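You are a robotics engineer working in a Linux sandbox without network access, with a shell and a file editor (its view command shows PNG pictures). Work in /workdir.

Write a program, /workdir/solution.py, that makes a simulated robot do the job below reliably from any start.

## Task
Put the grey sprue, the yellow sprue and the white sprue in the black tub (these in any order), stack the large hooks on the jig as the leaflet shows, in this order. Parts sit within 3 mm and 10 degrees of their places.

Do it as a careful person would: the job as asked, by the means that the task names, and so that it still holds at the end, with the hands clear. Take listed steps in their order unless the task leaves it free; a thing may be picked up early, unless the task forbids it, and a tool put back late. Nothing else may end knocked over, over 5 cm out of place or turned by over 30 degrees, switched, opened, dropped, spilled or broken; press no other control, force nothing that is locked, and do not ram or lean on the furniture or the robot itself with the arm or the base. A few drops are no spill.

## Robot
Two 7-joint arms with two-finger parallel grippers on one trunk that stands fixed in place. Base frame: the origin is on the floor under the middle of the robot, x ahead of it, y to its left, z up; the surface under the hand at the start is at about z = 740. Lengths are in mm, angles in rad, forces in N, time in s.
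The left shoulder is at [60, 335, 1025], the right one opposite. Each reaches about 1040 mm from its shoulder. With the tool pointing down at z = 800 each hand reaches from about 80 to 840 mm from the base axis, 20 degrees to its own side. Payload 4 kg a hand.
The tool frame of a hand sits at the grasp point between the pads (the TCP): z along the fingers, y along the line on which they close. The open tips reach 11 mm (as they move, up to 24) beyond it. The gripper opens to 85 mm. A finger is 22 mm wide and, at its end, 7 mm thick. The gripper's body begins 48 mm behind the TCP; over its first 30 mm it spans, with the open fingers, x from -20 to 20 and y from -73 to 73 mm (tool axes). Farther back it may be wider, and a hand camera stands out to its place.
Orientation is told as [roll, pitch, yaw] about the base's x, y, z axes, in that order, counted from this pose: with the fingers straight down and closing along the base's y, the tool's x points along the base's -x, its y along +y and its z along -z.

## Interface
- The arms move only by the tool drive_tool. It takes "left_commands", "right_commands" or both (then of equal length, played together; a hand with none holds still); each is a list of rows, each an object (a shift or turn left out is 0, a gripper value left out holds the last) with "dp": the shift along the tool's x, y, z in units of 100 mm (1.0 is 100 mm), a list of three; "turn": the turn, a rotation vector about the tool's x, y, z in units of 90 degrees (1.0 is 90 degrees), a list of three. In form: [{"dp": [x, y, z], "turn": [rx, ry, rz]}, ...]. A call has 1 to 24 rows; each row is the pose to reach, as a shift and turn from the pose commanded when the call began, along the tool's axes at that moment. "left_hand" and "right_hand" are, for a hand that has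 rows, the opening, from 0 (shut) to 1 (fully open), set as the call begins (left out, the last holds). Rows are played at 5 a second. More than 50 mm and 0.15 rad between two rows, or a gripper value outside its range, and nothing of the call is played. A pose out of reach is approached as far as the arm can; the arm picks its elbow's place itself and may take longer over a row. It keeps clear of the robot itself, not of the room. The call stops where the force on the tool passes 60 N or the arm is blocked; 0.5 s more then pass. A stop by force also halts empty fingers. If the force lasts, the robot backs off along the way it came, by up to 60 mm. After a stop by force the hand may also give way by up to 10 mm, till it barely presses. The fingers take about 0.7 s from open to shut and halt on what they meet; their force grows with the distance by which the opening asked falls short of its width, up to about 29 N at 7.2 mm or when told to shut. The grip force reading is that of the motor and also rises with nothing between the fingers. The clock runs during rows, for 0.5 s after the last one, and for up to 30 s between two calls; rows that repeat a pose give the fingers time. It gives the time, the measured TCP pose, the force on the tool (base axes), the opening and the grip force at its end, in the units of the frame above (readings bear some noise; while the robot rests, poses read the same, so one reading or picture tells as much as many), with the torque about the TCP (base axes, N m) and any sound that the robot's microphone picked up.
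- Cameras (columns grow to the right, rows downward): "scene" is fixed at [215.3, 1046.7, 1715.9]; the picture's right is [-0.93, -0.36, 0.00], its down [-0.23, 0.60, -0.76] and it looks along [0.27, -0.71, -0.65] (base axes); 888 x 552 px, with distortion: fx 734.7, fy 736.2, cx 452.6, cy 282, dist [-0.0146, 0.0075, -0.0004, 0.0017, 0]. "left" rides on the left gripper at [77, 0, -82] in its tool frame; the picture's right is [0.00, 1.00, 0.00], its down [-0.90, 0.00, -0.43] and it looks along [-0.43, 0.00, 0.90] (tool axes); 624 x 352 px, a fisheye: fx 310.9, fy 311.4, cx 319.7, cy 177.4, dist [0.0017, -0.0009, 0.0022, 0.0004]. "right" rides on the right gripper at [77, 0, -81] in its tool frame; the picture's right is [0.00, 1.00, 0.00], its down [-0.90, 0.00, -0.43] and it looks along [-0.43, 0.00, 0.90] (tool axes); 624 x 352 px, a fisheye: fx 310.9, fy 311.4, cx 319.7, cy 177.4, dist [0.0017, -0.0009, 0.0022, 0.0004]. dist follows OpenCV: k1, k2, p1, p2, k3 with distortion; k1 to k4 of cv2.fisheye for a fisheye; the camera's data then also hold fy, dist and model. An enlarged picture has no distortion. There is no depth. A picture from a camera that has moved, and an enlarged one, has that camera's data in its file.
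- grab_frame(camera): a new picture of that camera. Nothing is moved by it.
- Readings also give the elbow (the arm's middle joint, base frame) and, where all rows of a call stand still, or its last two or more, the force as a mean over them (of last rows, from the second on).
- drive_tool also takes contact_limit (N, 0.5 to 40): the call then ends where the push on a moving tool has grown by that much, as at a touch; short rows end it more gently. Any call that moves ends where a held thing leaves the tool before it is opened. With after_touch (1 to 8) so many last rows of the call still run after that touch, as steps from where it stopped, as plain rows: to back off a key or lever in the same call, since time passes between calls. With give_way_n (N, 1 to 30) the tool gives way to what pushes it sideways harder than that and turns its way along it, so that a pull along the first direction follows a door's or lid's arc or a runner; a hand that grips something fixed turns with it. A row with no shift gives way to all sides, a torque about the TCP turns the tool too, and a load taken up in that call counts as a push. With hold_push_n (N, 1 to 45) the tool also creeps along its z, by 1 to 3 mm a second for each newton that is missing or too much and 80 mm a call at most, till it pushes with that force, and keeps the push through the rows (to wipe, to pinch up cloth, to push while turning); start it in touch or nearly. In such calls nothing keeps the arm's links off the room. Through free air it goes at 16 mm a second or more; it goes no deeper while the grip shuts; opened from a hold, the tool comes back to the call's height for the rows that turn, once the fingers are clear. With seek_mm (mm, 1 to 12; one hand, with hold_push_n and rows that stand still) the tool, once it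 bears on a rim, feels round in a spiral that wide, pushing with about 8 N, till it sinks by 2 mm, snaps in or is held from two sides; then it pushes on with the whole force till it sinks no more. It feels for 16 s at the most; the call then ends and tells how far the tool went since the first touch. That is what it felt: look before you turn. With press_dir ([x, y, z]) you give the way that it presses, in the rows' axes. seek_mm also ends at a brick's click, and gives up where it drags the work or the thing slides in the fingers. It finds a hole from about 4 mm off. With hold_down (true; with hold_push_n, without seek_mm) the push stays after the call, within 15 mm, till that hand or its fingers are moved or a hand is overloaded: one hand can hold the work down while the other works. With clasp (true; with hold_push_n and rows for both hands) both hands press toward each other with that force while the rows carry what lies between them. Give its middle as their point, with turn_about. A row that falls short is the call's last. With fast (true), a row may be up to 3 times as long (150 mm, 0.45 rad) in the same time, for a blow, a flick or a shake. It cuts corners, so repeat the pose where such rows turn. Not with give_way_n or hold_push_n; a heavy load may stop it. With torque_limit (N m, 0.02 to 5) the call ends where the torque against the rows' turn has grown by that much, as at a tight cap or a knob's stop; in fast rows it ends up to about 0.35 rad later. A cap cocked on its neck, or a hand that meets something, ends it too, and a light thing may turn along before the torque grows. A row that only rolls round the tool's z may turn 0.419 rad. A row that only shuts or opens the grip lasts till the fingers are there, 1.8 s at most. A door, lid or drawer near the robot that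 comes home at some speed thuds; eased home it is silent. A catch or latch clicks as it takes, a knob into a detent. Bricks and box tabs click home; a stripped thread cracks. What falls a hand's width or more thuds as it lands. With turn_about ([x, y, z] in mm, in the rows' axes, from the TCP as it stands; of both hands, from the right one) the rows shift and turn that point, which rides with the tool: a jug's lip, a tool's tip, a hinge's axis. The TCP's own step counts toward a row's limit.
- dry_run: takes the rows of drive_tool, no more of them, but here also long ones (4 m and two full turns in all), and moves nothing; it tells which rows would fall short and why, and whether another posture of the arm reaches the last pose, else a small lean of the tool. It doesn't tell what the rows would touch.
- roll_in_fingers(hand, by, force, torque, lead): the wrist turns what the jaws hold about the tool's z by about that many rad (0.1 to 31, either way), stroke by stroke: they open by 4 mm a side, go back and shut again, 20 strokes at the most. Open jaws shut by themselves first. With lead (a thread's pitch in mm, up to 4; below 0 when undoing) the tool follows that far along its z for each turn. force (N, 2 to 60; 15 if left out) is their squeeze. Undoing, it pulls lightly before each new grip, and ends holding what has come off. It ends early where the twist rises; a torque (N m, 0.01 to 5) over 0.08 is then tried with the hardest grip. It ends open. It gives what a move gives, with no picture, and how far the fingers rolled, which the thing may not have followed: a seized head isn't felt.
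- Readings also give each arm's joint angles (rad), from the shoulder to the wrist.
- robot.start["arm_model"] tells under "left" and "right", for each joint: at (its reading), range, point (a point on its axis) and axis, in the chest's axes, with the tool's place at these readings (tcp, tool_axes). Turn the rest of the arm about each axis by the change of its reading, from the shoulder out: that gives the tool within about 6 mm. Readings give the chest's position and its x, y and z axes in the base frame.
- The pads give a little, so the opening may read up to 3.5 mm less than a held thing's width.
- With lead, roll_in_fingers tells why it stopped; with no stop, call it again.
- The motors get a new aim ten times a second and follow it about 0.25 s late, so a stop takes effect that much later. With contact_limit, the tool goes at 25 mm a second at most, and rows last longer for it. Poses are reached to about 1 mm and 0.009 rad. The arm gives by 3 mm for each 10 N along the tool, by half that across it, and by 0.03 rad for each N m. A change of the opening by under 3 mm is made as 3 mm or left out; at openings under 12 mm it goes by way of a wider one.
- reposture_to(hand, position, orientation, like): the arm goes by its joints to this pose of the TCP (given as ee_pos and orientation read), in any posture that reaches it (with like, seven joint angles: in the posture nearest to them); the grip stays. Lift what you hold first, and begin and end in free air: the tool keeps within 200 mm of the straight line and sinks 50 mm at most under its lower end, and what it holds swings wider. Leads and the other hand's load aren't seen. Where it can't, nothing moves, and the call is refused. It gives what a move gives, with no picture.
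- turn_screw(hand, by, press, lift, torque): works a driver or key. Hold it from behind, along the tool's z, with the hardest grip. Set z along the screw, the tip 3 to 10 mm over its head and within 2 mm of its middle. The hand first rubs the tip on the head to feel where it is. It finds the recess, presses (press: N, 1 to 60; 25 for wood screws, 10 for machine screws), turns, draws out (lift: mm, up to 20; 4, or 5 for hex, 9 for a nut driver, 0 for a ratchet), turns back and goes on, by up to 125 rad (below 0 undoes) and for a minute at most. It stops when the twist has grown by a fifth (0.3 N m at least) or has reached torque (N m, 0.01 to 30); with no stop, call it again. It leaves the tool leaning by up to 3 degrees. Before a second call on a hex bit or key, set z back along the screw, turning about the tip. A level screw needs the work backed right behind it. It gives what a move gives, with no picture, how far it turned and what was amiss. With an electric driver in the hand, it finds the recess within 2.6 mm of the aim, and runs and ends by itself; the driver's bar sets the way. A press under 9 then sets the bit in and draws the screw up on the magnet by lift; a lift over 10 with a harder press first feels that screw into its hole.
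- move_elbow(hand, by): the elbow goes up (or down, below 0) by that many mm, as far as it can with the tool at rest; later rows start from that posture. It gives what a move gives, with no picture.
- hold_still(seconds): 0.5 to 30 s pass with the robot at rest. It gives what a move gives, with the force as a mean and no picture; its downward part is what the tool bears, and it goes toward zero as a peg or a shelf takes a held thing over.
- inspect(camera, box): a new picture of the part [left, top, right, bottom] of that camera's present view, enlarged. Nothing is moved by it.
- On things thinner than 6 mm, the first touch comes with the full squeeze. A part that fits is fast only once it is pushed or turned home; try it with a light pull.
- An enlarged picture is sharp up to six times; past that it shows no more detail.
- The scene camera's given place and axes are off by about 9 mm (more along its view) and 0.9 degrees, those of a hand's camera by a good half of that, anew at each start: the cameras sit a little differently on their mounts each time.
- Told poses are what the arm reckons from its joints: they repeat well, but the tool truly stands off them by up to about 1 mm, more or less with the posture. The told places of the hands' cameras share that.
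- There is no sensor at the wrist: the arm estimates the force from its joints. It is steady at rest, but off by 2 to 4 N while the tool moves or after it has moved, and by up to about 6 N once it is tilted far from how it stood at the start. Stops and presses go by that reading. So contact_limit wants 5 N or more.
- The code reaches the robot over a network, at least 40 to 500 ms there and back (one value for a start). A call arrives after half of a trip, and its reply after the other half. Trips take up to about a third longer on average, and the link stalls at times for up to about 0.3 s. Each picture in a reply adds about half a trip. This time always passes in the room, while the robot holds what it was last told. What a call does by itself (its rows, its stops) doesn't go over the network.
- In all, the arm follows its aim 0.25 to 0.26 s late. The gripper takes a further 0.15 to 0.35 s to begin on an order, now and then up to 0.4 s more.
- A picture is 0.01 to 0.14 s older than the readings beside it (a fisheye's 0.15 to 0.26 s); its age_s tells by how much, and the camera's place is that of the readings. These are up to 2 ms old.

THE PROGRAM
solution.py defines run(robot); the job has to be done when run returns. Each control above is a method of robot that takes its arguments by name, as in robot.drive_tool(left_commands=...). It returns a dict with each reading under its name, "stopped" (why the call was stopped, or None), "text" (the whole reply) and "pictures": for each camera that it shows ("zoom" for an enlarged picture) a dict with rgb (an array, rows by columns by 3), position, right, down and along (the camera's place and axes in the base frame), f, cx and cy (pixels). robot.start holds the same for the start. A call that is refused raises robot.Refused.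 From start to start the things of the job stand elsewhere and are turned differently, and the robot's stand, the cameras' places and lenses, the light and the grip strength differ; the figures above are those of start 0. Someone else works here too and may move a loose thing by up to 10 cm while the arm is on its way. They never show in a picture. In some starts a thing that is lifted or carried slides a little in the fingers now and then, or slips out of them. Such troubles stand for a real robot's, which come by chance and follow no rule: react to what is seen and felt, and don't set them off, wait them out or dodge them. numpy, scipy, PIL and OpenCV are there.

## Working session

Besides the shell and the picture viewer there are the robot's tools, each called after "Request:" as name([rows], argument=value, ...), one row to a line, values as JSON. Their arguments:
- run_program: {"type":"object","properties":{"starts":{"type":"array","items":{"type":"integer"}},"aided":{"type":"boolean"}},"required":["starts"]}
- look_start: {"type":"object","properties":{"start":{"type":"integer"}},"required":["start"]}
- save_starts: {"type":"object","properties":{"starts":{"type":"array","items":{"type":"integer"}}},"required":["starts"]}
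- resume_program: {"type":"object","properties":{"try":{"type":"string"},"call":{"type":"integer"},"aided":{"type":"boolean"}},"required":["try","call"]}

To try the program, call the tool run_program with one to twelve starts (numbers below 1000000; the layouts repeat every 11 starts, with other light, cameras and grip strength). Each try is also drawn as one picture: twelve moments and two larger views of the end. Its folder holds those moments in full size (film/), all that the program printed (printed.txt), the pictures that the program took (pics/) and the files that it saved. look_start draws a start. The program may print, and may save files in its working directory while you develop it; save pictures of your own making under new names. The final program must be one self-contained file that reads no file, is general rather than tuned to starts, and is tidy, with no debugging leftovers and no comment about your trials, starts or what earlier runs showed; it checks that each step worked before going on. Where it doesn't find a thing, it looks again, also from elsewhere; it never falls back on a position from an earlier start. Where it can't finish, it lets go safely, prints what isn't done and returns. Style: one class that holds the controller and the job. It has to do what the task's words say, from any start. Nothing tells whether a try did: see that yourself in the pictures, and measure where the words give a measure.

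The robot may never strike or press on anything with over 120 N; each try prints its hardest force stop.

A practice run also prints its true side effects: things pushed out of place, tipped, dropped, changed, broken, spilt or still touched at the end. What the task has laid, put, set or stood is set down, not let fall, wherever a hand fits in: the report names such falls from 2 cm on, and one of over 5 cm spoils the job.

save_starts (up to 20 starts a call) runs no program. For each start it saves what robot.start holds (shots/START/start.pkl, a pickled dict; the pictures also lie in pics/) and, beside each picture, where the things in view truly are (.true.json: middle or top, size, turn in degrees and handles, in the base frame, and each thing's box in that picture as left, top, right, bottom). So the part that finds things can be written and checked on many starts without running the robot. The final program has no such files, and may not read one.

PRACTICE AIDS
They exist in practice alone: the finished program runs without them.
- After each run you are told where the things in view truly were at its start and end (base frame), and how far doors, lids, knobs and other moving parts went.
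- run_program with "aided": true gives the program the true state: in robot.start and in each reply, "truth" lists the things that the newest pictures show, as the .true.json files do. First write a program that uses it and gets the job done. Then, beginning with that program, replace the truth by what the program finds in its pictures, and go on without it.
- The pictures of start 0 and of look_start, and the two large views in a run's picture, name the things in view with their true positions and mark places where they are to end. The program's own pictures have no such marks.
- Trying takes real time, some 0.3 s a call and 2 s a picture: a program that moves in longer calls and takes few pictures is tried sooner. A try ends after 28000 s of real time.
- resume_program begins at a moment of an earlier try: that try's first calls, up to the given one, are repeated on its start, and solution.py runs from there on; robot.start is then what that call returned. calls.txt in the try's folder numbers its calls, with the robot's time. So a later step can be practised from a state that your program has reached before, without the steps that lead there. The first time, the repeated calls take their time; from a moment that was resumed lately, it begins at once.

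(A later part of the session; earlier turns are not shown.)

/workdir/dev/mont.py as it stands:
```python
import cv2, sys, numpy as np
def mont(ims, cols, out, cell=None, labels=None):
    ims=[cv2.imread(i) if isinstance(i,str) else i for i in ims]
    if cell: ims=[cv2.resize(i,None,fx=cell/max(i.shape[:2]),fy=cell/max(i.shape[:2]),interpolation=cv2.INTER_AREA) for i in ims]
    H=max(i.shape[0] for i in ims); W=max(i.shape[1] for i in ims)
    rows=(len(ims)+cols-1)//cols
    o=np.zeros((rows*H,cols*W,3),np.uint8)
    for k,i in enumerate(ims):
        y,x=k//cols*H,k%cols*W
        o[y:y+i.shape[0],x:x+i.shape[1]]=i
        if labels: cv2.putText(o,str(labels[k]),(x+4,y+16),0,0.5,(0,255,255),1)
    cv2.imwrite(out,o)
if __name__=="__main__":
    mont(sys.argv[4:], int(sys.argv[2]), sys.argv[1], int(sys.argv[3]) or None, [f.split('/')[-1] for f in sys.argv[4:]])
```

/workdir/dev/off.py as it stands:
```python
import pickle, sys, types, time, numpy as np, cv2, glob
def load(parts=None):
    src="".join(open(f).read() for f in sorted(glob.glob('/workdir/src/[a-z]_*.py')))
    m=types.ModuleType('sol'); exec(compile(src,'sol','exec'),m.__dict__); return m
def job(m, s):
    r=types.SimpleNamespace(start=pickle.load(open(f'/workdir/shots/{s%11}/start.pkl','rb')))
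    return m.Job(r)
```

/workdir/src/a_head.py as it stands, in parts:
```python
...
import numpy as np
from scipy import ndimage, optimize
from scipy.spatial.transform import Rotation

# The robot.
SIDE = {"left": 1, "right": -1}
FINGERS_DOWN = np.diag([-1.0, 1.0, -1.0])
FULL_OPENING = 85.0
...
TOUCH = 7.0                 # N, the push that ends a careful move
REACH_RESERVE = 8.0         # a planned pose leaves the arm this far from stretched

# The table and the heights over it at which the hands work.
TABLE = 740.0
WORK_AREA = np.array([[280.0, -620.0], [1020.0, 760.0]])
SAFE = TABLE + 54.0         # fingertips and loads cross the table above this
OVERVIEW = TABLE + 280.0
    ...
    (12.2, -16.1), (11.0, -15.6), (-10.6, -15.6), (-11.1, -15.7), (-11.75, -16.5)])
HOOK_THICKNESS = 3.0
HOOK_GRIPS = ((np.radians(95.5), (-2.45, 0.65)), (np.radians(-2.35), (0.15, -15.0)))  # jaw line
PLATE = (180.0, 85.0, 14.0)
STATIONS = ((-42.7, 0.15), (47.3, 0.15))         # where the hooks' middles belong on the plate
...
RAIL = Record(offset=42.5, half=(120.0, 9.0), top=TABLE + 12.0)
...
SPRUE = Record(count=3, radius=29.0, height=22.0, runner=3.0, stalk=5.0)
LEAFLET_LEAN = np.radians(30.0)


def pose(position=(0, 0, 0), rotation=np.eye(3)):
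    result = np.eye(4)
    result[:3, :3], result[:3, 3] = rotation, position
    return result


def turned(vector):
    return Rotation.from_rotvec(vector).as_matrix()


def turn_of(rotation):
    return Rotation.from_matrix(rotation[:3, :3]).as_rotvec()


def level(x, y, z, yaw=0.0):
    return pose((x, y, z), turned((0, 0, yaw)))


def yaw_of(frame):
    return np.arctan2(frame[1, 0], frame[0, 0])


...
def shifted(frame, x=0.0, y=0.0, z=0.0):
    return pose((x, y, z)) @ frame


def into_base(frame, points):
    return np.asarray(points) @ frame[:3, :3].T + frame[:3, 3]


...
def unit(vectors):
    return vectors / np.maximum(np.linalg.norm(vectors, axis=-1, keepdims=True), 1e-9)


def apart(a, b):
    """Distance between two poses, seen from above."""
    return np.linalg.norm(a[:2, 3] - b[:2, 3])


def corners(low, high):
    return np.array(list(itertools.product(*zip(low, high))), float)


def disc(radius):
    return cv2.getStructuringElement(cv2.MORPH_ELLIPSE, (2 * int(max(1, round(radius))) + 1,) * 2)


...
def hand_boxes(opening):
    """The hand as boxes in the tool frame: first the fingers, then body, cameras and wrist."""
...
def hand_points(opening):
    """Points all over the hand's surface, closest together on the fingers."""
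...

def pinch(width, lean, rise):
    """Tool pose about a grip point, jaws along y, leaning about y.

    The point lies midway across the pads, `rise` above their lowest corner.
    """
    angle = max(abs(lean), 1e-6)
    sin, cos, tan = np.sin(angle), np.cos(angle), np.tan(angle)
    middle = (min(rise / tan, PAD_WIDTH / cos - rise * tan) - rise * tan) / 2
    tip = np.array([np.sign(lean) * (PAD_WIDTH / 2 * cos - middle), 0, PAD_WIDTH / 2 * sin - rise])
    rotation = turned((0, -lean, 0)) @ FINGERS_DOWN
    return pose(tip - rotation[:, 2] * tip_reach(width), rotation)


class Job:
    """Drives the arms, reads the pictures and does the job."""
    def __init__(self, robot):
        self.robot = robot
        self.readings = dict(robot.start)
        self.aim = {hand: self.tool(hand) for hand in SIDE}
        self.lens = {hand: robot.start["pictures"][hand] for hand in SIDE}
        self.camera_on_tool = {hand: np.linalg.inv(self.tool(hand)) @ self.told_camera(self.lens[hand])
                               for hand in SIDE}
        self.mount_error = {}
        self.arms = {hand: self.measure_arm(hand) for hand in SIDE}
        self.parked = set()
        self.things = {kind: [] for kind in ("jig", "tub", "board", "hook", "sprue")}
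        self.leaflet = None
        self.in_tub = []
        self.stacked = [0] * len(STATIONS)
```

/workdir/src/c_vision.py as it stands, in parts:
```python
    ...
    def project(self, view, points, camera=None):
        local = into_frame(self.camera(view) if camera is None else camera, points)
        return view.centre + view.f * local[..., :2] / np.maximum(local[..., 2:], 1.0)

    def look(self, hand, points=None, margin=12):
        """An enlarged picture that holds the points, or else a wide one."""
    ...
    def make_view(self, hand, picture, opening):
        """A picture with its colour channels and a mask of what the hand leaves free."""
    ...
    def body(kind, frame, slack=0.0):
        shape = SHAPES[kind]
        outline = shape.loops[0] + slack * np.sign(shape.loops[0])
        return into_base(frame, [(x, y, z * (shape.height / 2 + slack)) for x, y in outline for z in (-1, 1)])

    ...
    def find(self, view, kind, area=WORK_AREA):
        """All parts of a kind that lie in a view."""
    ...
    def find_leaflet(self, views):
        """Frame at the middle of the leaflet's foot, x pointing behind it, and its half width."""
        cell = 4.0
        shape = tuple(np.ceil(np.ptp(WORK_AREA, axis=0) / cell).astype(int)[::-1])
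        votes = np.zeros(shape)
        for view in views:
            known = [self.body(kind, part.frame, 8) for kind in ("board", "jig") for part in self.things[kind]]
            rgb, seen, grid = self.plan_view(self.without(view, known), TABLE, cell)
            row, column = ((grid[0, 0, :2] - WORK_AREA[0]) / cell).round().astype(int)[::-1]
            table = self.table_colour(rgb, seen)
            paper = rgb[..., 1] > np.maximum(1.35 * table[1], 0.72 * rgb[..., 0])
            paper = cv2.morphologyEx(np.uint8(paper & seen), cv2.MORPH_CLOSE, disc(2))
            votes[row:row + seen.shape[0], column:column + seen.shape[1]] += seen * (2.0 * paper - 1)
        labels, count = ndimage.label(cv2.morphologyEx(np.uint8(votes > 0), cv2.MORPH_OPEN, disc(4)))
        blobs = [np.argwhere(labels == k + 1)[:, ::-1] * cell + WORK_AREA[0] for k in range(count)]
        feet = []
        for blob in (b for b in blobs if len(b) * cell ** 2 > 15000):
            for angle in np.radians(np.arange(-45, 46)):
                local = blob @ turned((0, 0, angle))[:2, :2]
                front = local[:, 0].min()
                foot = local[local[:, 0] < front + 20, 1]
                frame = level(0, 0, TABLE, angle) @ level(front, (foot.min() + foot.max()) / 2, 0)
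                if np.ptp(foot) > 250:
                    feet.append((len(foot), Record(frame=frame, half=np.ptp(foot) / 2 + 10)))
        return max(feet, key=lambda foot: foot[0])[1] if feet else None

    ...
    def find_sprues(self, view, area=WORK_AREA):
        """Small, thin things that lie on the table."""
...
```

View /workdir/start0/pics/000_scene.png

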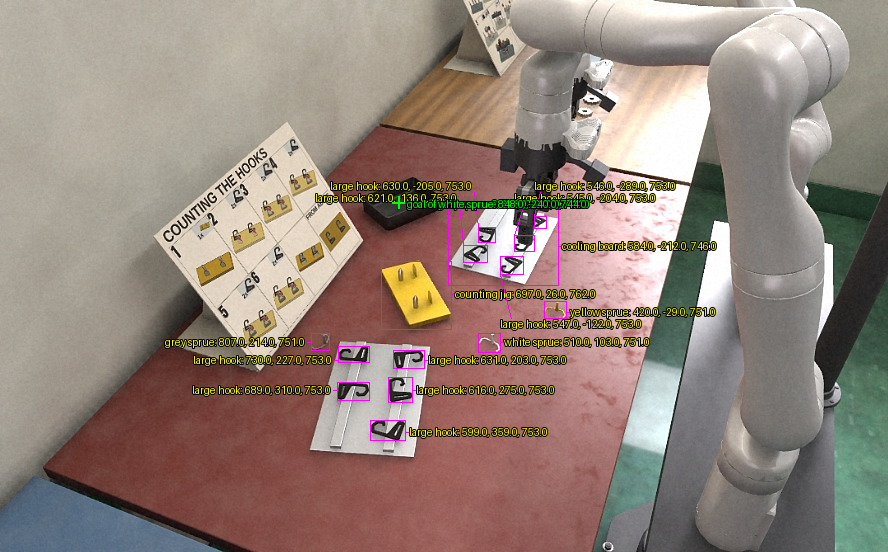

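```bash
cd /workdir; python3 - <<'EOF'
import re
s=open('src/a_head.py').read()
s=s.replace("from scipy import ndimage, optimize\n","from scipy import ndimage, optimize\nfrom scipy.spatial import ConvexHull\n")
s=s.replace('''def corners(low, high):''','''def difference(a, b):
    """Distance and angle between two poses."""
    return np.linalg.norm(b[:3, 3] - a[:3, 3]), np.linalg.norm(turn_of(np.linalg.inv(a) @ b))


def between(a, b, share):
    turn = turned(share * turn_of(np.linalg.inv(a) @ b))
    return pose(a[:3, 3] + share * (b[:3, 3] - a[:3, 3]), a[:3, :3] @ turn)


def in_steps(path):
    """The poses of a path after its first, filled in so that each makes one row of a call."""
    steps = []
    for a, b in zip(path, path[1:]):
        count = int(max(np.divide(difference(a, b), (47.0, 0.14)))) + 1
        steps += [between(a, b, (k + 1) / count) for k in range(count)]
    return steps


def corners(low, high):''')
s=s.replace('''def disc(radius):''','''def solid(points):
    """A convex obstacle, from its corners."""
    return Record(low=points.min(0), high=points.max(0), planes=ConvexHull(points).equations)


def gap(points, solids, enough=10.0):
    """About how far the points keep from the obstacles; below zero if one is inside."""
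    least = enough
    for obstacle in solids:
        near = points[((points > obstacle.low - enough) & (points < obstacle.high + enough)).all(1)]
        if len(near):
            least = min(least, (near @ obstacle.planes[:, :3].T + obstacle.planes[:, 3]).max(1).min())
    return least


def disc(radius):''')
s=s.replace('''def pinch(width, lean, rise):''','''def leaning(yaw, lean):
    """Fingers down, leaning about the jaw line; a positive lean lowers the camera."""
    return turned((0, 0, yaw)) @ turned((0, -lean, 0)) @ FINGERS_DOWN


def heading(tool):
    return np.arctan2(-tool[0, 1], tool[1, 1])


def pinch(width, lean, rise):''')
s=s.replace('''    rotation = turned((0, -lean, 0)) @ FINGERS_DOWN
    return pose(tip''','''    rotation = leaning(0, lean)
    return pose(tip''')
open('src/a_head.py','w').write(s)
EOF
cat > src/b_motion.py <<'EOF'

    # ------------------------------------------------------------------ moving

    def tool(self, hand):
        rotation = Rotation.from_euler("xyz", self.readings[hand + "_orientation"]).as_matrix()
        return pose(self.readings[hand + "_ee_pos"], rotation @ FINGERS_DOWN)

    def opening(self, hand):
        return self.readings[hand + "_width"]

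    def measure_arm(self, hand):
        model = self.robot.start["arm_model"][hand]
        shoulder, elbow, wrist = (np.array(model["point"][k]) for k in (1, 3, 5))
        chest = pose(self.readings["chest position"], np.transpose(self.readings["chest axes"]))
        return Record(shoulder=into_base(chest, shoulder), upper=np.linalg.norm(elbow - shoulder),
                      fore=np.linalg.norm(wrist - elbow), hand=np.linalg.norm(wrist - model["tcp"]))

    def bearing(self, hand, point):
        x, y, _ = point - self.arms[hand].shoulder
        return np.arctan2(y, x)

    def twist(self, hand, tool):
        """Turn of the last joint, from its stop, at which the camera faces the arm's own shoulder."""
        wrist = into_base(tool, (0, 0, -self.arms[hand].hand))
        return SIDE[hand] * (heading(tool) - self.bearing(hand, wrist)) % (2 * np.pi)

    def stretch(self, hand, tool):
        """Cost of reaching a pose with the elbow up; infinite where the arm cannot."""
        arm = self.arms[hand]
        span = into_base(tool, (0, 0, -arm.hand)) - arm.shoulder
        distance = np.linalg.norm(span)
        spare = arm.upper + arm.fore - REACH_RESERVE - distance
        if spare < 0 or distance < 260:
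            return np.inf
        along = (distance ** 2 + arm.upper ** 2 - arm.fore ** 2) / (2 * distance)
        up = unit(np.cross(span, np.cross((0, 0, 1), span)))
        forearm = unit(span - along * unit(span) - np.sqrt(arm.upper ** 2 - along ** 2) * up)
        bend = np.arccos(forearm @ tool[:3, 2])
        if bend > WRIST_BEND:
            return np.inf
        return max(0, 1 - spare / 25) + max(0, 1 - bend / 0.35) + max(0, 1 - (distance - 260) / 100)

    def strain(self, hand, tool):
        """Cost of a pose for the whole arm; infinite where it cannot take it."""
        to_stop = np.pi - abs(self.twist(hand, tool) - np.pi)
        return self.stretch(hand, tool) + (max(0, 1.0 - to_stop) if to_stop > TWIST_RESERVE else np.inf)

    def drive(self, hand, path, opening=None, careful=False):
        """Take the tool through these poses. True if it got to the last of them."""
        self.parked.discard(hand)
        options = {"contact_limit": TOUCH} if careful else {}
        if opening is not None:
            options[hand + "_hand"] = min(opening / FULL_OPENING, 1.0)
        goal = path[-1]
        while path:
            start = self.aim[hand]
            if all(difference(start, step)[1] < 0.006 for step in path):     # any turn costs accuracy
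                path = [pose(step[:3, 3], start[:3, :3]) for step in path]
            steps = in_steps([start, *path])
            steps, path = steps[:24], steps[24:]
            rows = [{"dp": (row[:3, 3] / 100).tolist(), "turn": (turn_of(row) / (np.pi / 2)).tolist()}
                    for row in np.linalg.inv(start) @ steps]
            reply = self.robot.drive_tool(**{hand + "_commands": rows}, **options)
            self.readings.update(reply)
            tool = self.tool(hand)
            distance, angle = difference(steps[-1], tool)
            if reply["stopped"] or distance > 3 or angle > 0.02:
                self.aim[hand] = tool
            else:
                share = min(1.0, 0.4 + difference(start, tool)[0] / 150)
                self.aim[hand] = pose(between(steps[-1], tool, share)[:3, 3], between(steps[-1], tool, 0.3)[:3, :3])
            if reply["stopped"]:
                return False
        distance, angle = difference(goal, tool)
        return distance < 4 and angle < 0.04

    def grip(self, hand, opening):
        """Open or shut the fingers where they are, and tell the opening that results."""
        rows = [{"dp": [0, 0, 0], "turn": [0, 0, 0]}] * 6
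        self.readings.update(self.robot.drive_tool(
            **{hand + "_commands": rows, hand + "_hand": min(opening / FULL_OPENING, 1.0)}))
        return self.opening(hand)

    @staticmethod
    def above(tool):
        """The pose raised until the hand clears everything that lies on the table."""
        lowest = into_base(tool, HAND_CORNERS)[:, 2].min()
        return shifted(tool, z=max(0.0, SAFE - lowest))

    def clears_leaflet(self, tool):
        return self.leaflet is None or gap(into_base(tool, hand_points(FULL_OPENING)), [self.leaflet]) > 6

    def crossing(self, hand, start, goal):
        """Poses from one raised pose to another: in reach, off the leaflet, never past the twist's stop."""
        twist = np.pi - self.readings[hand + "_joint angles"][6]
        twist += (self.twist(hand, start) - twist + np.pi) % (2 * np.pi) - np.pi
        bearings = [self.bearing(hand, into_base(end, (0, 0, -self.arms[hand].hand))) for end in (start, goal)]
        swing = SIDE[hand] * (self.twist(hand, goal) - twist) + bearings[1] - bearings[0]
        unswung = pose(goal[:3, 3], turned((0, 0, -swing)) @ goal[:3, :3])
        distance, angle = difference(start, unswung)
        count = int(max(distance / 42, np.hypot(angle, swing) / 0.13)) + 1
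        path = []
        for share in np.arange(1, count) / count:
            step = between(start, unswung, share)
            step = self.above(pose(step[:3, 3], turned((0, 0, share * swing)) @ step[:3, :3]))
            inward = unit((self.arms[hand].shoulder - step[:3, 3])[:2])
            tries = (shifted(step, *(inward * pull)) for pull in range(0, 300, 6))
            path.append(next((t for t in tries if self.stretch(hand, t) < np.inf and self.clears_leaflet(t)), step))
        return path + [goal]

    def travel(self, hand, goal, opening=None):
        """Rise and cross to a pose over the goal, with the other arm out of the way."""
        start, goal = self.above(self.aim[hand]), self.above(goal)
        for other in SIDE:
            if other != hand and not self.sharing:
                self.park(other)
        rise = [start] if difference(start, self.aim[hand])[0] > 1 else []
        return self.drive(hand, rise + self.crossing(hand, start, goal), opening)

    def park(self, hand):
        if hand not in self.parked:
            start = self.above(self.aim[hand])
            goal = pose((PARKING[0], SIDE[hand] * PARKING[1], OVERVIEW), leaning(SIDE[hand] * np.pi / 2, 0))
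            self.drive(hand, [start] + self.crossing(hand, start, goal))
            self.parked.add(hand)

    def viewpoints(self, hand, target, distance, twists, leans):
        """Poses in reach from which the hand's camera faces a point, the easiest first."""
        camera = self.camera_on_tool[hand]
        options = []
        for twist, lean in itertools.product(np.radians(twists), np.radians(leans)):
            rotation = leaning(self.bearing(hand, target) + SIDE[hand] * twist, lean)
            tool = self.above(pose(target - rotation @ into_base(camera, (0, 0, distance)), rotation))
            options.append((self.strain(hand, tool) + 0.02 * len(options), tool))
        options.sort(key=lambda option: option[0])
        return (tool for cost, tool in options if cost < np.inf and self.clears_leaflet(tool))
EOF
python3 - <<'EOF'
s=open('/workdir/src/b_motion.py').read()
s=s.replace("if other != hand and not self.sharing:","if other != hand:")
open('/workdir/src/b_motion.py','w').write(s)
s=open('/workdir/src/a_head.py').read()
s=s.replace("far from stretched\n","""far from stretched
WRIST_BEND = np.radians(110.0)
TWIST_RESERVE = np.radians(30.0)
PARKING = (330.0, 480.0)
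""")
s=s.replace('''def leaning(yaw, lean):''','''HAND_CORNERS = np.vstack([corners(*box) for opening in (0.0, FULL_OPENING) for box in hand_boxes(opening)])


def leaning(yaw, lean):''')
open('/workdir/src/a_head.py','w').write(s)
EOF
cat > dev/t2.py <<'EOF'
import sys; sys.path.insert(0,'/workdir/dev')
from off import *
from mont import mont
m=load()
ims=[]
for s in (11,21,13,16):
    L,T=pickle.load(open(f'runs/007_start{s}/log.pkl','rb')); j=job(m,s)
    tub=[t for t in T if 'tub' in t['name']][0]
    for l in [l for l in L if l['tag']=='wide' and l['hand']=='right']:
        v=j.make_view(l['hand'],l['pic'],85)
        fr=m.level(*tub['top'][:2],759.5,np.radians(tub['yaw']))
        c=j.project(v,fr[:3,3]).astype(int)
        im=np.ascontiguousarray(l['pic']['rgb'][...,::-1]); im=cv2.copyMakeBorder(im,200,200,200,200,0)
        crop=cv2.resize(im[c[1]+110:c[1]+290,c[0]+110:c[0]+290],None,fx=2,fy=2,interpolation=cv2.INTER_CUBIC)
        ims.append(crop)
mont(ims,4,'/tmp/a.png')
EOF
python3 dev/t2.py
```

```text
(no output)
```

View /tmp/a.png

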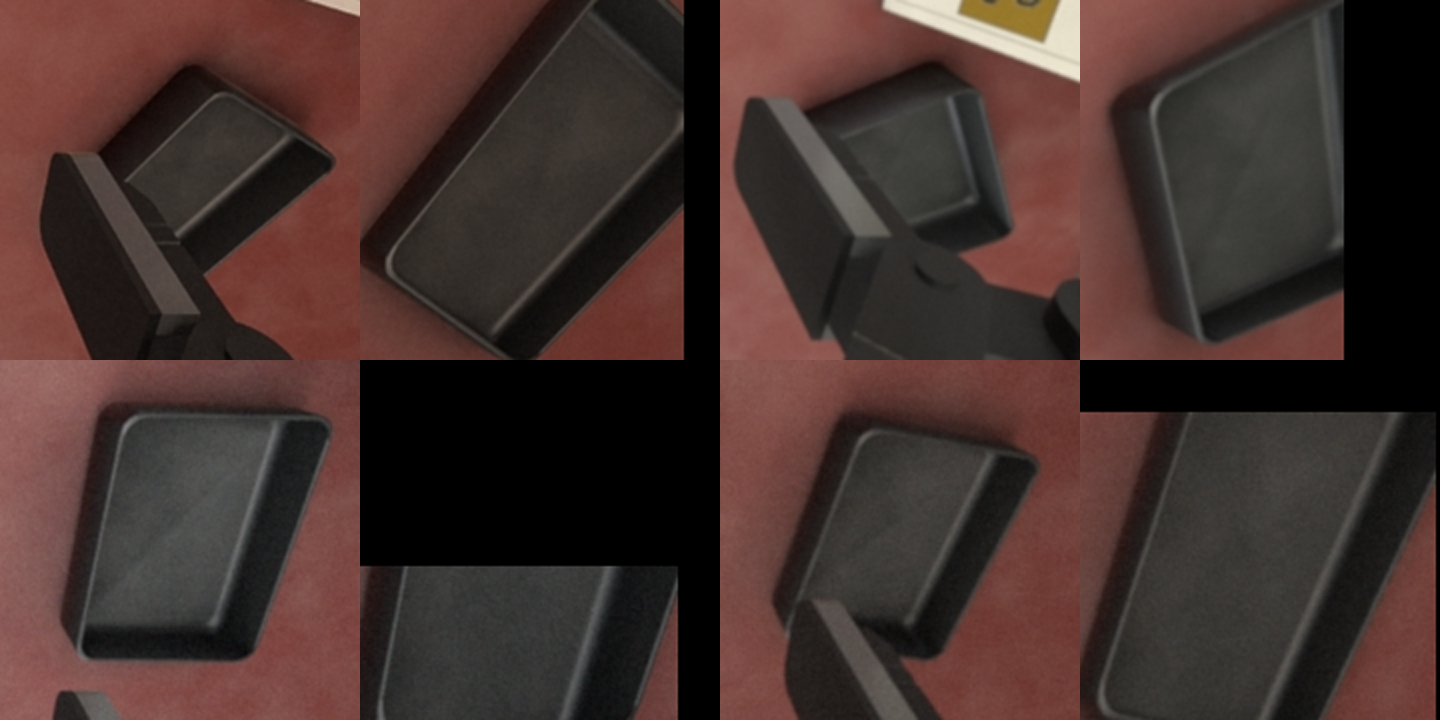

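```bash
cd /workdir; cat runs/007_start11/pics/004_zoom.json; echo; head -12 runs/007_start11/calls.txt | cut -c1-260; tail -5 runs/007_start11/printed.txt | cut -c1-300; du -sh runs; df -h /workdir | tail -1; python3 - <<'EOF'
import pickle
L,T=pickle.load(open('runs/007_start11/log.pkl','rb'))
print(L[0]['pic'].keys()); print(L[0]['st'].keys()); print([t for t in T if 'hook' not in t['name']])
import json
for s in range(11):
    st=pickle.load(open(f'shots/{s}/start.pkl','rb'))
    print(s, st['chest position'], st['left_ee_pos'], st['right_ee_pos'], st['left_joint angles'][6], st['right_joint angles'][6])
EOF
```

```text
{"position": [600.3, -17.4, 1100.9], "right": [-1.0, 0.0034, 0.0037], "down": [0.0047, 0.9016, 0.4326], "along": [-0.0019, 0.4326, -0.9016], "f": 310.4, "cx": 311.2, "cy": 315.4, "age_s": 0.204}
1 3.3 s drive_tool
2 6.4 s drive_tool
3 6.5 s inspect
4 6.6 s inspect
5 6.7 s inspect
6 9.5 s drive_tool
7 9.6 s inspect
8 9.7 s inspect
9 9.8 s inspect
10 12.7 s drive_tool
11 16.4 s drive_tool
12 16.5 s inspect
485M	runs
/dev/vda        252G  1.9G   80G   3% /
dict_keys(['position', 'right', 'down', 'along', 'f', 'cx', 'cy', 'age_s', 'rgb'])
dict_keys(['stopped', 'time_s', 'left_ee_pos', 'left_orientation', 'left_ft_force', 'left_wrist_torque', 'left_width', 'left_grasp_force', 'left_joint angles', 'left_elbow', 'right_ee_pos', 'right_orientation', 'right_ft_force', 'right_wrist_torque', 'right_width', 'right_grasp_force', 'right_joint angles', 'right_elbow', 'chest position', 'chest axes', 'truth', 'arm_model', "right joints allow a turn about the tool's z of", "left joints allow a turn about the tool's z of"])
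[{'name': 'grey sprue', 'centre': [807.0, 214.0, 751.0], 'size': [45.0, 24.0, 22.0], 'yaw': 92.0, 'tilt': 0, 'foot_top_z': [740.0, 762.0]}, {'name': 'black tub', 'top': [848.0, -240.0, 744.0], 'size': [144.0, 104.0], 'yaw': -121.0}, {'name': 'yellow sprue', 'centre': [420.0, -29.0, 751.0], 'size': [43.0, 21.0, 22.0], 'yaw': 178.0, 'tilt': 0, 'foot_top_z': [740.0, 762.0]}, {'name': 'white sprue', 'centre': [510.0, 103.0, 751.0], 'size': [44.0, 22.0, 22.0], 'yaw': 168.0, 'tilt': 0, 'foot_top_z': [740.0, 762.0]}, {'name': 'counting jig', 'centre': [697.0, 26.0, 762.0], 'size': [180.0, 85.0, 44.0], 'yaw': -47.0, 'tilt': 0, 'foot_top_z': [740.0, 784.0]}, {'name': 'cooling board', 'centre': [656.0, 296.0, 746.0], 'size': [250.0, 170.0, 12.0], 'yaw': -73.0, 'tilt': 0, 'foot_top_z': [740.0, 752.0]}, {'name': 'cooling board', 'centre': [584.0, -212.0, 746.0], 'size': [250.0, 170.0, 12.0], 'yaw': -91.0, 'tilt': 0, 'foot_top_z': [740.0, 752.0]}, {'name': 'leaflet', 'centre': [970.0, 113.0, 873.0], 'size': [420.0, 193.0, 265.0], 'yaw': -89.0, 'tilt': 0, 'foot_top_z': [740.0, 1005.0]}]
0 [-0.1, -0.0, 1024.7] [432.4, 158.4, 1079.3] [488.7, -238.7, 995.0] 2.557 2.496
1 [-0.1, 0.0, 1024.8] [479.7, 255.2, 1021.9] [435.4, -147.6, 1048.2] 2.841 2.468
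2 [0.1, 0.0, 1024.8] [526.4, 339.6, 1005.5] [531.7, -113.1, 981.1] 2.581 2.431
3 [-0.1, 0.0, 1025.1] [428.8, 165.1, 1070.4] [490.7, -232.8, 1068.9] 2.539 2.463
4 [0.0, -0.0, 1024.9] [459.6, 290.2, 1018.7] [443.9, -119.0, 1054.9] 2.52 2.445
5 [-0.2, 0.2, 1024.8] [540.6, 355.2, 996.7] [447.2, -106.6, 1051.2] 2.641 2.431
6 [-0.0, 0.0, 1024.7] [463.4, 284.5, 1028.7] [439.3, -134.0, 1069.4] 2.548 2.445
7 [0.0, 0.2, 1024.7] [438.5, 139.5, 1070.4] [500.8, -209.8, 1031.5] 2.513 2.492
8 [-0.1, 0.1, 1024.8] [457.5, 293.7, 1086.7] [374.2, -40.1, 1062.4] 2.606 2.346
9 [0.0, 0.0, 1025.0] [512.3, 361.5, 997.3] [455.0, -69.8, 1079.3] 2.496 2.473
10 [0.1, -0.0, 1024.8] [513.6, 177.1, 988.5] [488.4, -239.2, 1017.7] 2.604 2.498
```

```bash
cd /workdir; python3 - <<'EOF'
s=open('src/b_motion.py').read()
s=s.replace('''        goal = path[-1]
        while path:''','''        goal = path[-1]
        path = [*path, goal, goal]                  # the arm comes to rest before the next picture
        while path:''')
s=s.replace('''    def viewpoints(self, hand, target, distance, twists, leans):
        """Poses in reach from which the hand's camera faces a point, the easiest first."""''','''    def face(self, hand, target, distance, twists, leans):
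        """Turn the hand's camera on a point, at the easiest of these twists and leans (degrees)."""''')
s=s.replace('''        return (tool for cost, tool in options if cost < np.inf and self.clears_leaflet(tool))''','''        possible = (tool for cost, tool in options if cost < np.inf and self.clears_leaflet(tool))
        return any(self.travel(hand, tool, FULL_OPENING) for tool in itertools.islice(possible, 2))''')
open('src/b_motion.py','w').write(s)
s=open('src/c_vision.py').read()
s=s.replace('''        """Frame at the middle of the leaflet's foot, x pointing behind it, and its half width."""''','''        """The leaflet on its stand, as an obstacle that leans back from its straight foot."""''')
s=s.replace('''                    feet.append((len(foot), Record(frame=frame, half=np.ptp(foot) / 2 + 10)))
        return max(feet, key=lambda foot: foot[0])[1] if feet else None''','''                    feet.append((len(foot), frame, np.ptp(foot) / 2 + 10))
        if not feet:
            return None
        _, frame, half = max(feet, key=lambda foot: foot[0])
        return solid(into_base(frame, [(x, y, z) for x, z in LEAFLET_SECTION for y in (-half, half)]))''')
open('src/c_vision.py','w').write(s)
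s=open('src/a_head.py').read()
s=s.replace("LEAFLET_LEAN = np.radians(30.0)\n","LEAFLET_SECTION = ((-4.0, 0.0), (152.0, 270.0), (220.0, 270.0), (220.0, 0.0))    # behind its foot, up\n")
open('src/a_head.py','w').write(s)
EOF
cat > src/d_survey.py <<'EOF'

    # ------------------------------------------------------------------ surveying the table

    def overview(self, hand, x, y, turn):
        """A wide picture of the table round a point on the hand's own side."""
        far = x > 700
        twists = (180, 140, 220) if far else (90, 270, 180)
        leans = (-30, -15) if far else (0, -15, -30)
        target = np.array([x, SIDE[hand] * y, TABLE])
        seen = self.face(hand, target, 340 if far else 400, np.roll(twists, -turn), leans)
        return [self.look(hand)] if seen else []

    def survey(self):
        """Look over the whole table, each time from somewhere else, and list what lies on it."""
        turn, views = self.surveys, []
        self.surveys += 1
        for x, places in ((600, (420, 150)), (800, (30, 330))):
            for hand in sorted(SIDE, key=lambda hand: hand in self.parked):
                for y in places:
                    views += self.overview(hand, x - 40 * (turn % 3), y, turn)
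            if not turn and x < 700:
                self.take_stock(views, ("jig", "board", "hook"))
                self.leaflet = self.find_leaflet(views)
                for hand in sorted(SIDE, key=lambda hand: hand in self.parked):
                    self.calibrate(hand)
        self.take_stock(views, ("jig", "tub", "board", "hook", "sprue"))
        self.leaflet = self.find_leaflet(views) or self.leaflet

    def take_stock(self, views, kinds):
        for kind in kinds:
            sightings = [part for view in views
                         for part in (self.find_sprues(view) if kind == "sprue" else self.find(view, kind))]
            sightings.sort(key=lambda part: -part.shown ** 4 * part.sharpness)
            distinct = []
            for part in sightings:
                if all(apart(part.frame, other.frame) > 30 for other in distinct):
                    distinct.append(part)
            self.things[kind] = distinct[:1] if kind in ("jig", "tub") else distinct

    def calibrate(self, hand):
        """Work out how the hand's camera truly sits, from hooks seen at several turns and leans."""
        if not self.things["hook"]:
            raise RuntimeError("no hooks are to be seen")
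        home = level(520, SIDE[hand] * 250, TABLE)
        target = min(self.things["hook"], key=lambda hook: apart(hook.frame, home)).frame[:3, 3]
        views, sightings, hooks = [], [], []
        for distance, twist, leans in ((260, 70, (0, -15)), (170, 130, (12, 0, -15)), (260, 190, (-30,)),
                                       (170, 240, (-30, -15)), (220, 290, (8, -8, -20))):
            if not self.face(hand, target, distance, (twist, twist + 20, twist - 20), leans):
                continue
            view = self.look(hand, target + corners((-70, -70, 0), (70, 70, 0)))
            views.append(view)
            for part in self.find(view, "hook", target[:2] + np.array([[-170], [170]])):
                if part.shown > 0.85 and part.frame[2, 2] > 0.99:
                    index = next((k for k, h in enumerate(hooks) if apart(h, part.frame) < 25), len(hooks))
                    hooks += [part.frame] * (index == len(hooks))
                    sightings.append((len(views) - 1, index, self.project(view, into_base(part.frame, HOOK_MARKS))))
        if len({k for k, _, _ in sightings}) < 3:
            raise RuntimeError(f"the {hand} camera shows too little to be calibrated")

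        def misfit(values):
            mount = pose(values[:3], turned(values[3:6] / 100))
            places = values[6:6 + 4 * len(hooks)].reshape(-1, 4)
            slips = values[6 + 4 * len(hooks):].reshape(-1, 3)
            misses = [(self.project(views[k], into_base(level(*places[index]), HOOK_MARKS),
                                    shifted(views[k].told, *slips[k]) @ mount) - pixels).ravel() / 0.4
                      for k, index, pixels in sightings]
            return np.concatenate([*misses, slips.ravel() / 0.3, values[:3] / 6, values[3:6],
                                   places[:, 2] - RAIL.top - HOOK_THICKNESS / 2])

        guess = np.r_[np.zeros(6), np.ravel([(*h[:3, 3], yaw_of(h)) for h in hooks]), np.zeros(3 * len(views))]
        values = optimize.least_squares(misfit, optimize.least_squares(misfit, guess, loss="soft_l1").x,
                                        loss="cauchy", f_scale=2.0).x
        self.mount_error[hand] = pose(values[:3], turned(values[3:6] / 100))
        self.note("calibrated", hand, np.round(values[:6], 2), len(views), len(sightings), np.round(np.std(misfit(values)), 2), np.round(values[6:6 + 4 * len(hooks)].reshape(-1, 4)[:, 2], 1), np.abs(values[6 + 4 * len(hooks):]).max().round(2))
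EOF
python3 - <<'EOF'
s=open('/workdir/src/a_head.py').read()
s=s.replace("HOOK_THICKNESS = 3.0\n","HOOK_THICKNESS = 3.0\nHOOK_MARKS = np.array([(-17.0, -25.0, 0.0), (17.0, -20.0, 0.0), (-4.0, 25.0, 0.0)])\n")
s=s.replace("        self.parked = set()\n","        self.parked = set()\n        self.surveys = 0\n")
open('/workdir/src/a_head.py','w').write(s)
EOF
cat > dev/dbg.py <<'EOF'


# ---- development harness
import pickle, time, traceback
np.set_printoptions(suppress=True, linewidth=200)
class Spy:
    def __init__(s, robot):
        s.robot, s.start, s.Refused, s.n = robot, robot.start, robot.Refused, 0
        s.truth = robot.start.get("truth", []); s.time = 0
    def __getattr__(s, name):
        def call(**k):
            s.n += 1
            r = getattr(s.robot, name)(**k)
            s.truth = r.get("truth", s.truth); s.time = r.get("time_s", s.time)
            if r.get("stopped"): print(f"[{s.n}] STOPPED", r["stopped"])
            for line in r.get("text", "").splitlines():
                if "sound" in line.lower() or "heard" in line.lower() or "short" in line.lower(): print(f"[{s.n}] text:", line[:300])
            return r
        return call
class Dev(Job):
    log = []
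    def note(self, *a): print(f"[{self.robot.n} t{self.robot.time:.0f}]", *a)
    def make_view(self, hand, picture, opening):
        v = Job.make_view(self, hand, picture, opening)
        import sys
        v.call = self.robot.n
        self.log.append(dict(call=self.robot.n, hand=hand, opening=opening, tag=sys._getframe(2).f_code.co_name, truth=self.robot.truth,
                             tool=self.tool(hand), mount=self.mount_error.get(hand), stacked=list(self.stacked)))
        return v
    def dump(self):
        pickle.dump(dict(log=self.log, mount=self.mount_error, start={k: v for k, v in self.robot.start.items() if k != "text"}), open("log.pkl", "wb"))
def run(robot):
    job = Dev(Spy(robot))
    try:
        t = time.process_time()
        main(job)
        print("cpu", round(time.process_time() - t), "calls", job.robot.n, "time", job.robot.time)
    except Exception:
        print(traceback.format_exc())
    finally:
        job.dump()
EOF
cat > dev/x1.py <<'EOF'

def main(job):
    job.survey()
    job.note({k: len(v) for k, v in job.things.items()})
    for s in job.things["sprue"][:4]:
        p = s.frame[:3, 3] + (0, 0, 10)
        hand = "left" if p[1] > 0 else "right"
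        for tw in ((120, 90, 150), (220, 250, 190)):
            if job.face(hand, p, 170, tw, (0, -15, -30)): sprue_look(job, hand, p)
    for kind in ("jig", "tub"):
        for s in job.things[kind]:
            p = s.frame[:3, 3]
            hand = "left" if p[1] > 0 else "right"
            for tw in ((120, 90, 150), (220, 250, 190)):
                if job.face(hand, p, 230, tw, (0, -15, -30)): (jig_look if kind == "jig" else tub_look)(job, hand, job.body(kind, s.frame, 20))
def sprue_look(job, hand, p): job.look(hand, p + corners((-40, -40, -10), (40, 40, 20)))
def jig_look(job, hand, b): job.look(hand, b)
def tub_look(job, hand, b): job.look(hand, b)
EOF
cat > dev/build.sh <<'EOF'
#!/bin/bash
cd /workdir
cat src/[a-z]_*.py dev/dbg.py dev/$1.py > solution.py && python3 -c "import ast;ast.parse(open('solution.py').read())" && echo built
EOF
chmod +x dev/build.sh; dev/build.sh x1
```

```text
built
```

Request:
run_program(starts=[0], aided=true)

```text
start 0: the program ran to its end; ended at 151 s after 69 calls; force stops 0; side effects: none; picture: runs/008_start0/film.png
truly, at the start (base frame, mm): grey sprue middle [807.0, 214.0, 751.0], turned 92.0 degrees; black tub top [848.0, -240.0, 744.0], turned -121.0 degrees; yellow sprue middle [420.0, -29.0, 751.0], turned 178.0 degrees; white sprue middle [510.0, 103.0, 751.0], turned 168.0 degrees; counting jig middle [697.0, 26.0, 762.0], turned -47.0 degrees; large hook middle [599.0, 359.0, 753.0], turned -87.0 degrees; large hook middle [616.0, 275.0, 753.0], turned -149.0 degrees; large hook middle [631.0, 203.0, 753.0], turned 120.0 degrees; large hook middle [730.0, 227.0, 753.0], turned -73.0 degrees; large hook middle [689.0, 310.0, 753.0], turned 107.0 degrees; large hook middle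 [547.0, -122.0, 753.0], turned -14.0 degrees; large hook middle [545.0, -204.0, 753.0], turned -6.0 degrees; large hook middle [546.0, -289.0, 753.0], turned -23.0 degrees; large hook middle [621.0, -136.0, 753.0], turned 158.0 degrees; large hook middle [630.0, -205.0, 753.0], turned 7.0 degrees; cooling board middle [584.0, -212.0, 746.0], turned -91.0 degrees
truly, at the end (base frame, mm): grey sprue middle [807.0, 214.0, 751.0], turned 92.0 degrees; black tub top [848.0, -240.0, 744.0], turned -121.0 degrees; yellow sprue middle [420.0, -29.0, 751.0], turned 178.0 degrees; white sprue middle [510.0, 103.0, 751.0], turned 168.0 degrees; counting jig middle [697.0, 26.0, 762.0], turned -47.0 degrees; large hook middle [599.0, 359.0, 753.0], turned -87.0 degrees; large hook middle [616.0, 275.0, 753.0], turned -149.0 degrees; large hook middle [631.0, 203.0, 753.0], turned 120.0 degrees; large hook middle [730.0, 227.0, 753.0], turned -73.0 degrees; large hook middle [689.0, 310.0, 753.0], turned 107.0 degrees; large hook middle [547.0, -122.0, 753.0], turned -14.0 degrees; large hook middle [545.0, -204.0, 753.0], turned -6.0 degrees; large hook middle [546.0, -289.0, 753.0], turned -23.0 degrees; large hook middle [621.0, -136.0, 753.0], turned 158.0 degrees; large hook middle [630.0, -205.0, 753.0], turned 7.0 degrees; tub middle [848.0, -240.0, 760.0], turned -121.0 degrees
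[20 t37] calibrated right [ 1.17 -4.05 -4.75 -0.34  0.01  0.64] 5 15 0.33 [753.8 753.6 753.5 753.6] 0.33
[32 t60] calibrated left [-0.27 -0.61  8.06  0.84 -0.18 -0.34] 5 18 0.45 [753.4 753.6 754.  753.7 752.9] 0.49
[41 t79] {'jig': 1, 'tub': 1, 'board': 3, 'hook': 11, 'sprue': 5}
cpu 14 calls 69 time 150.4
```

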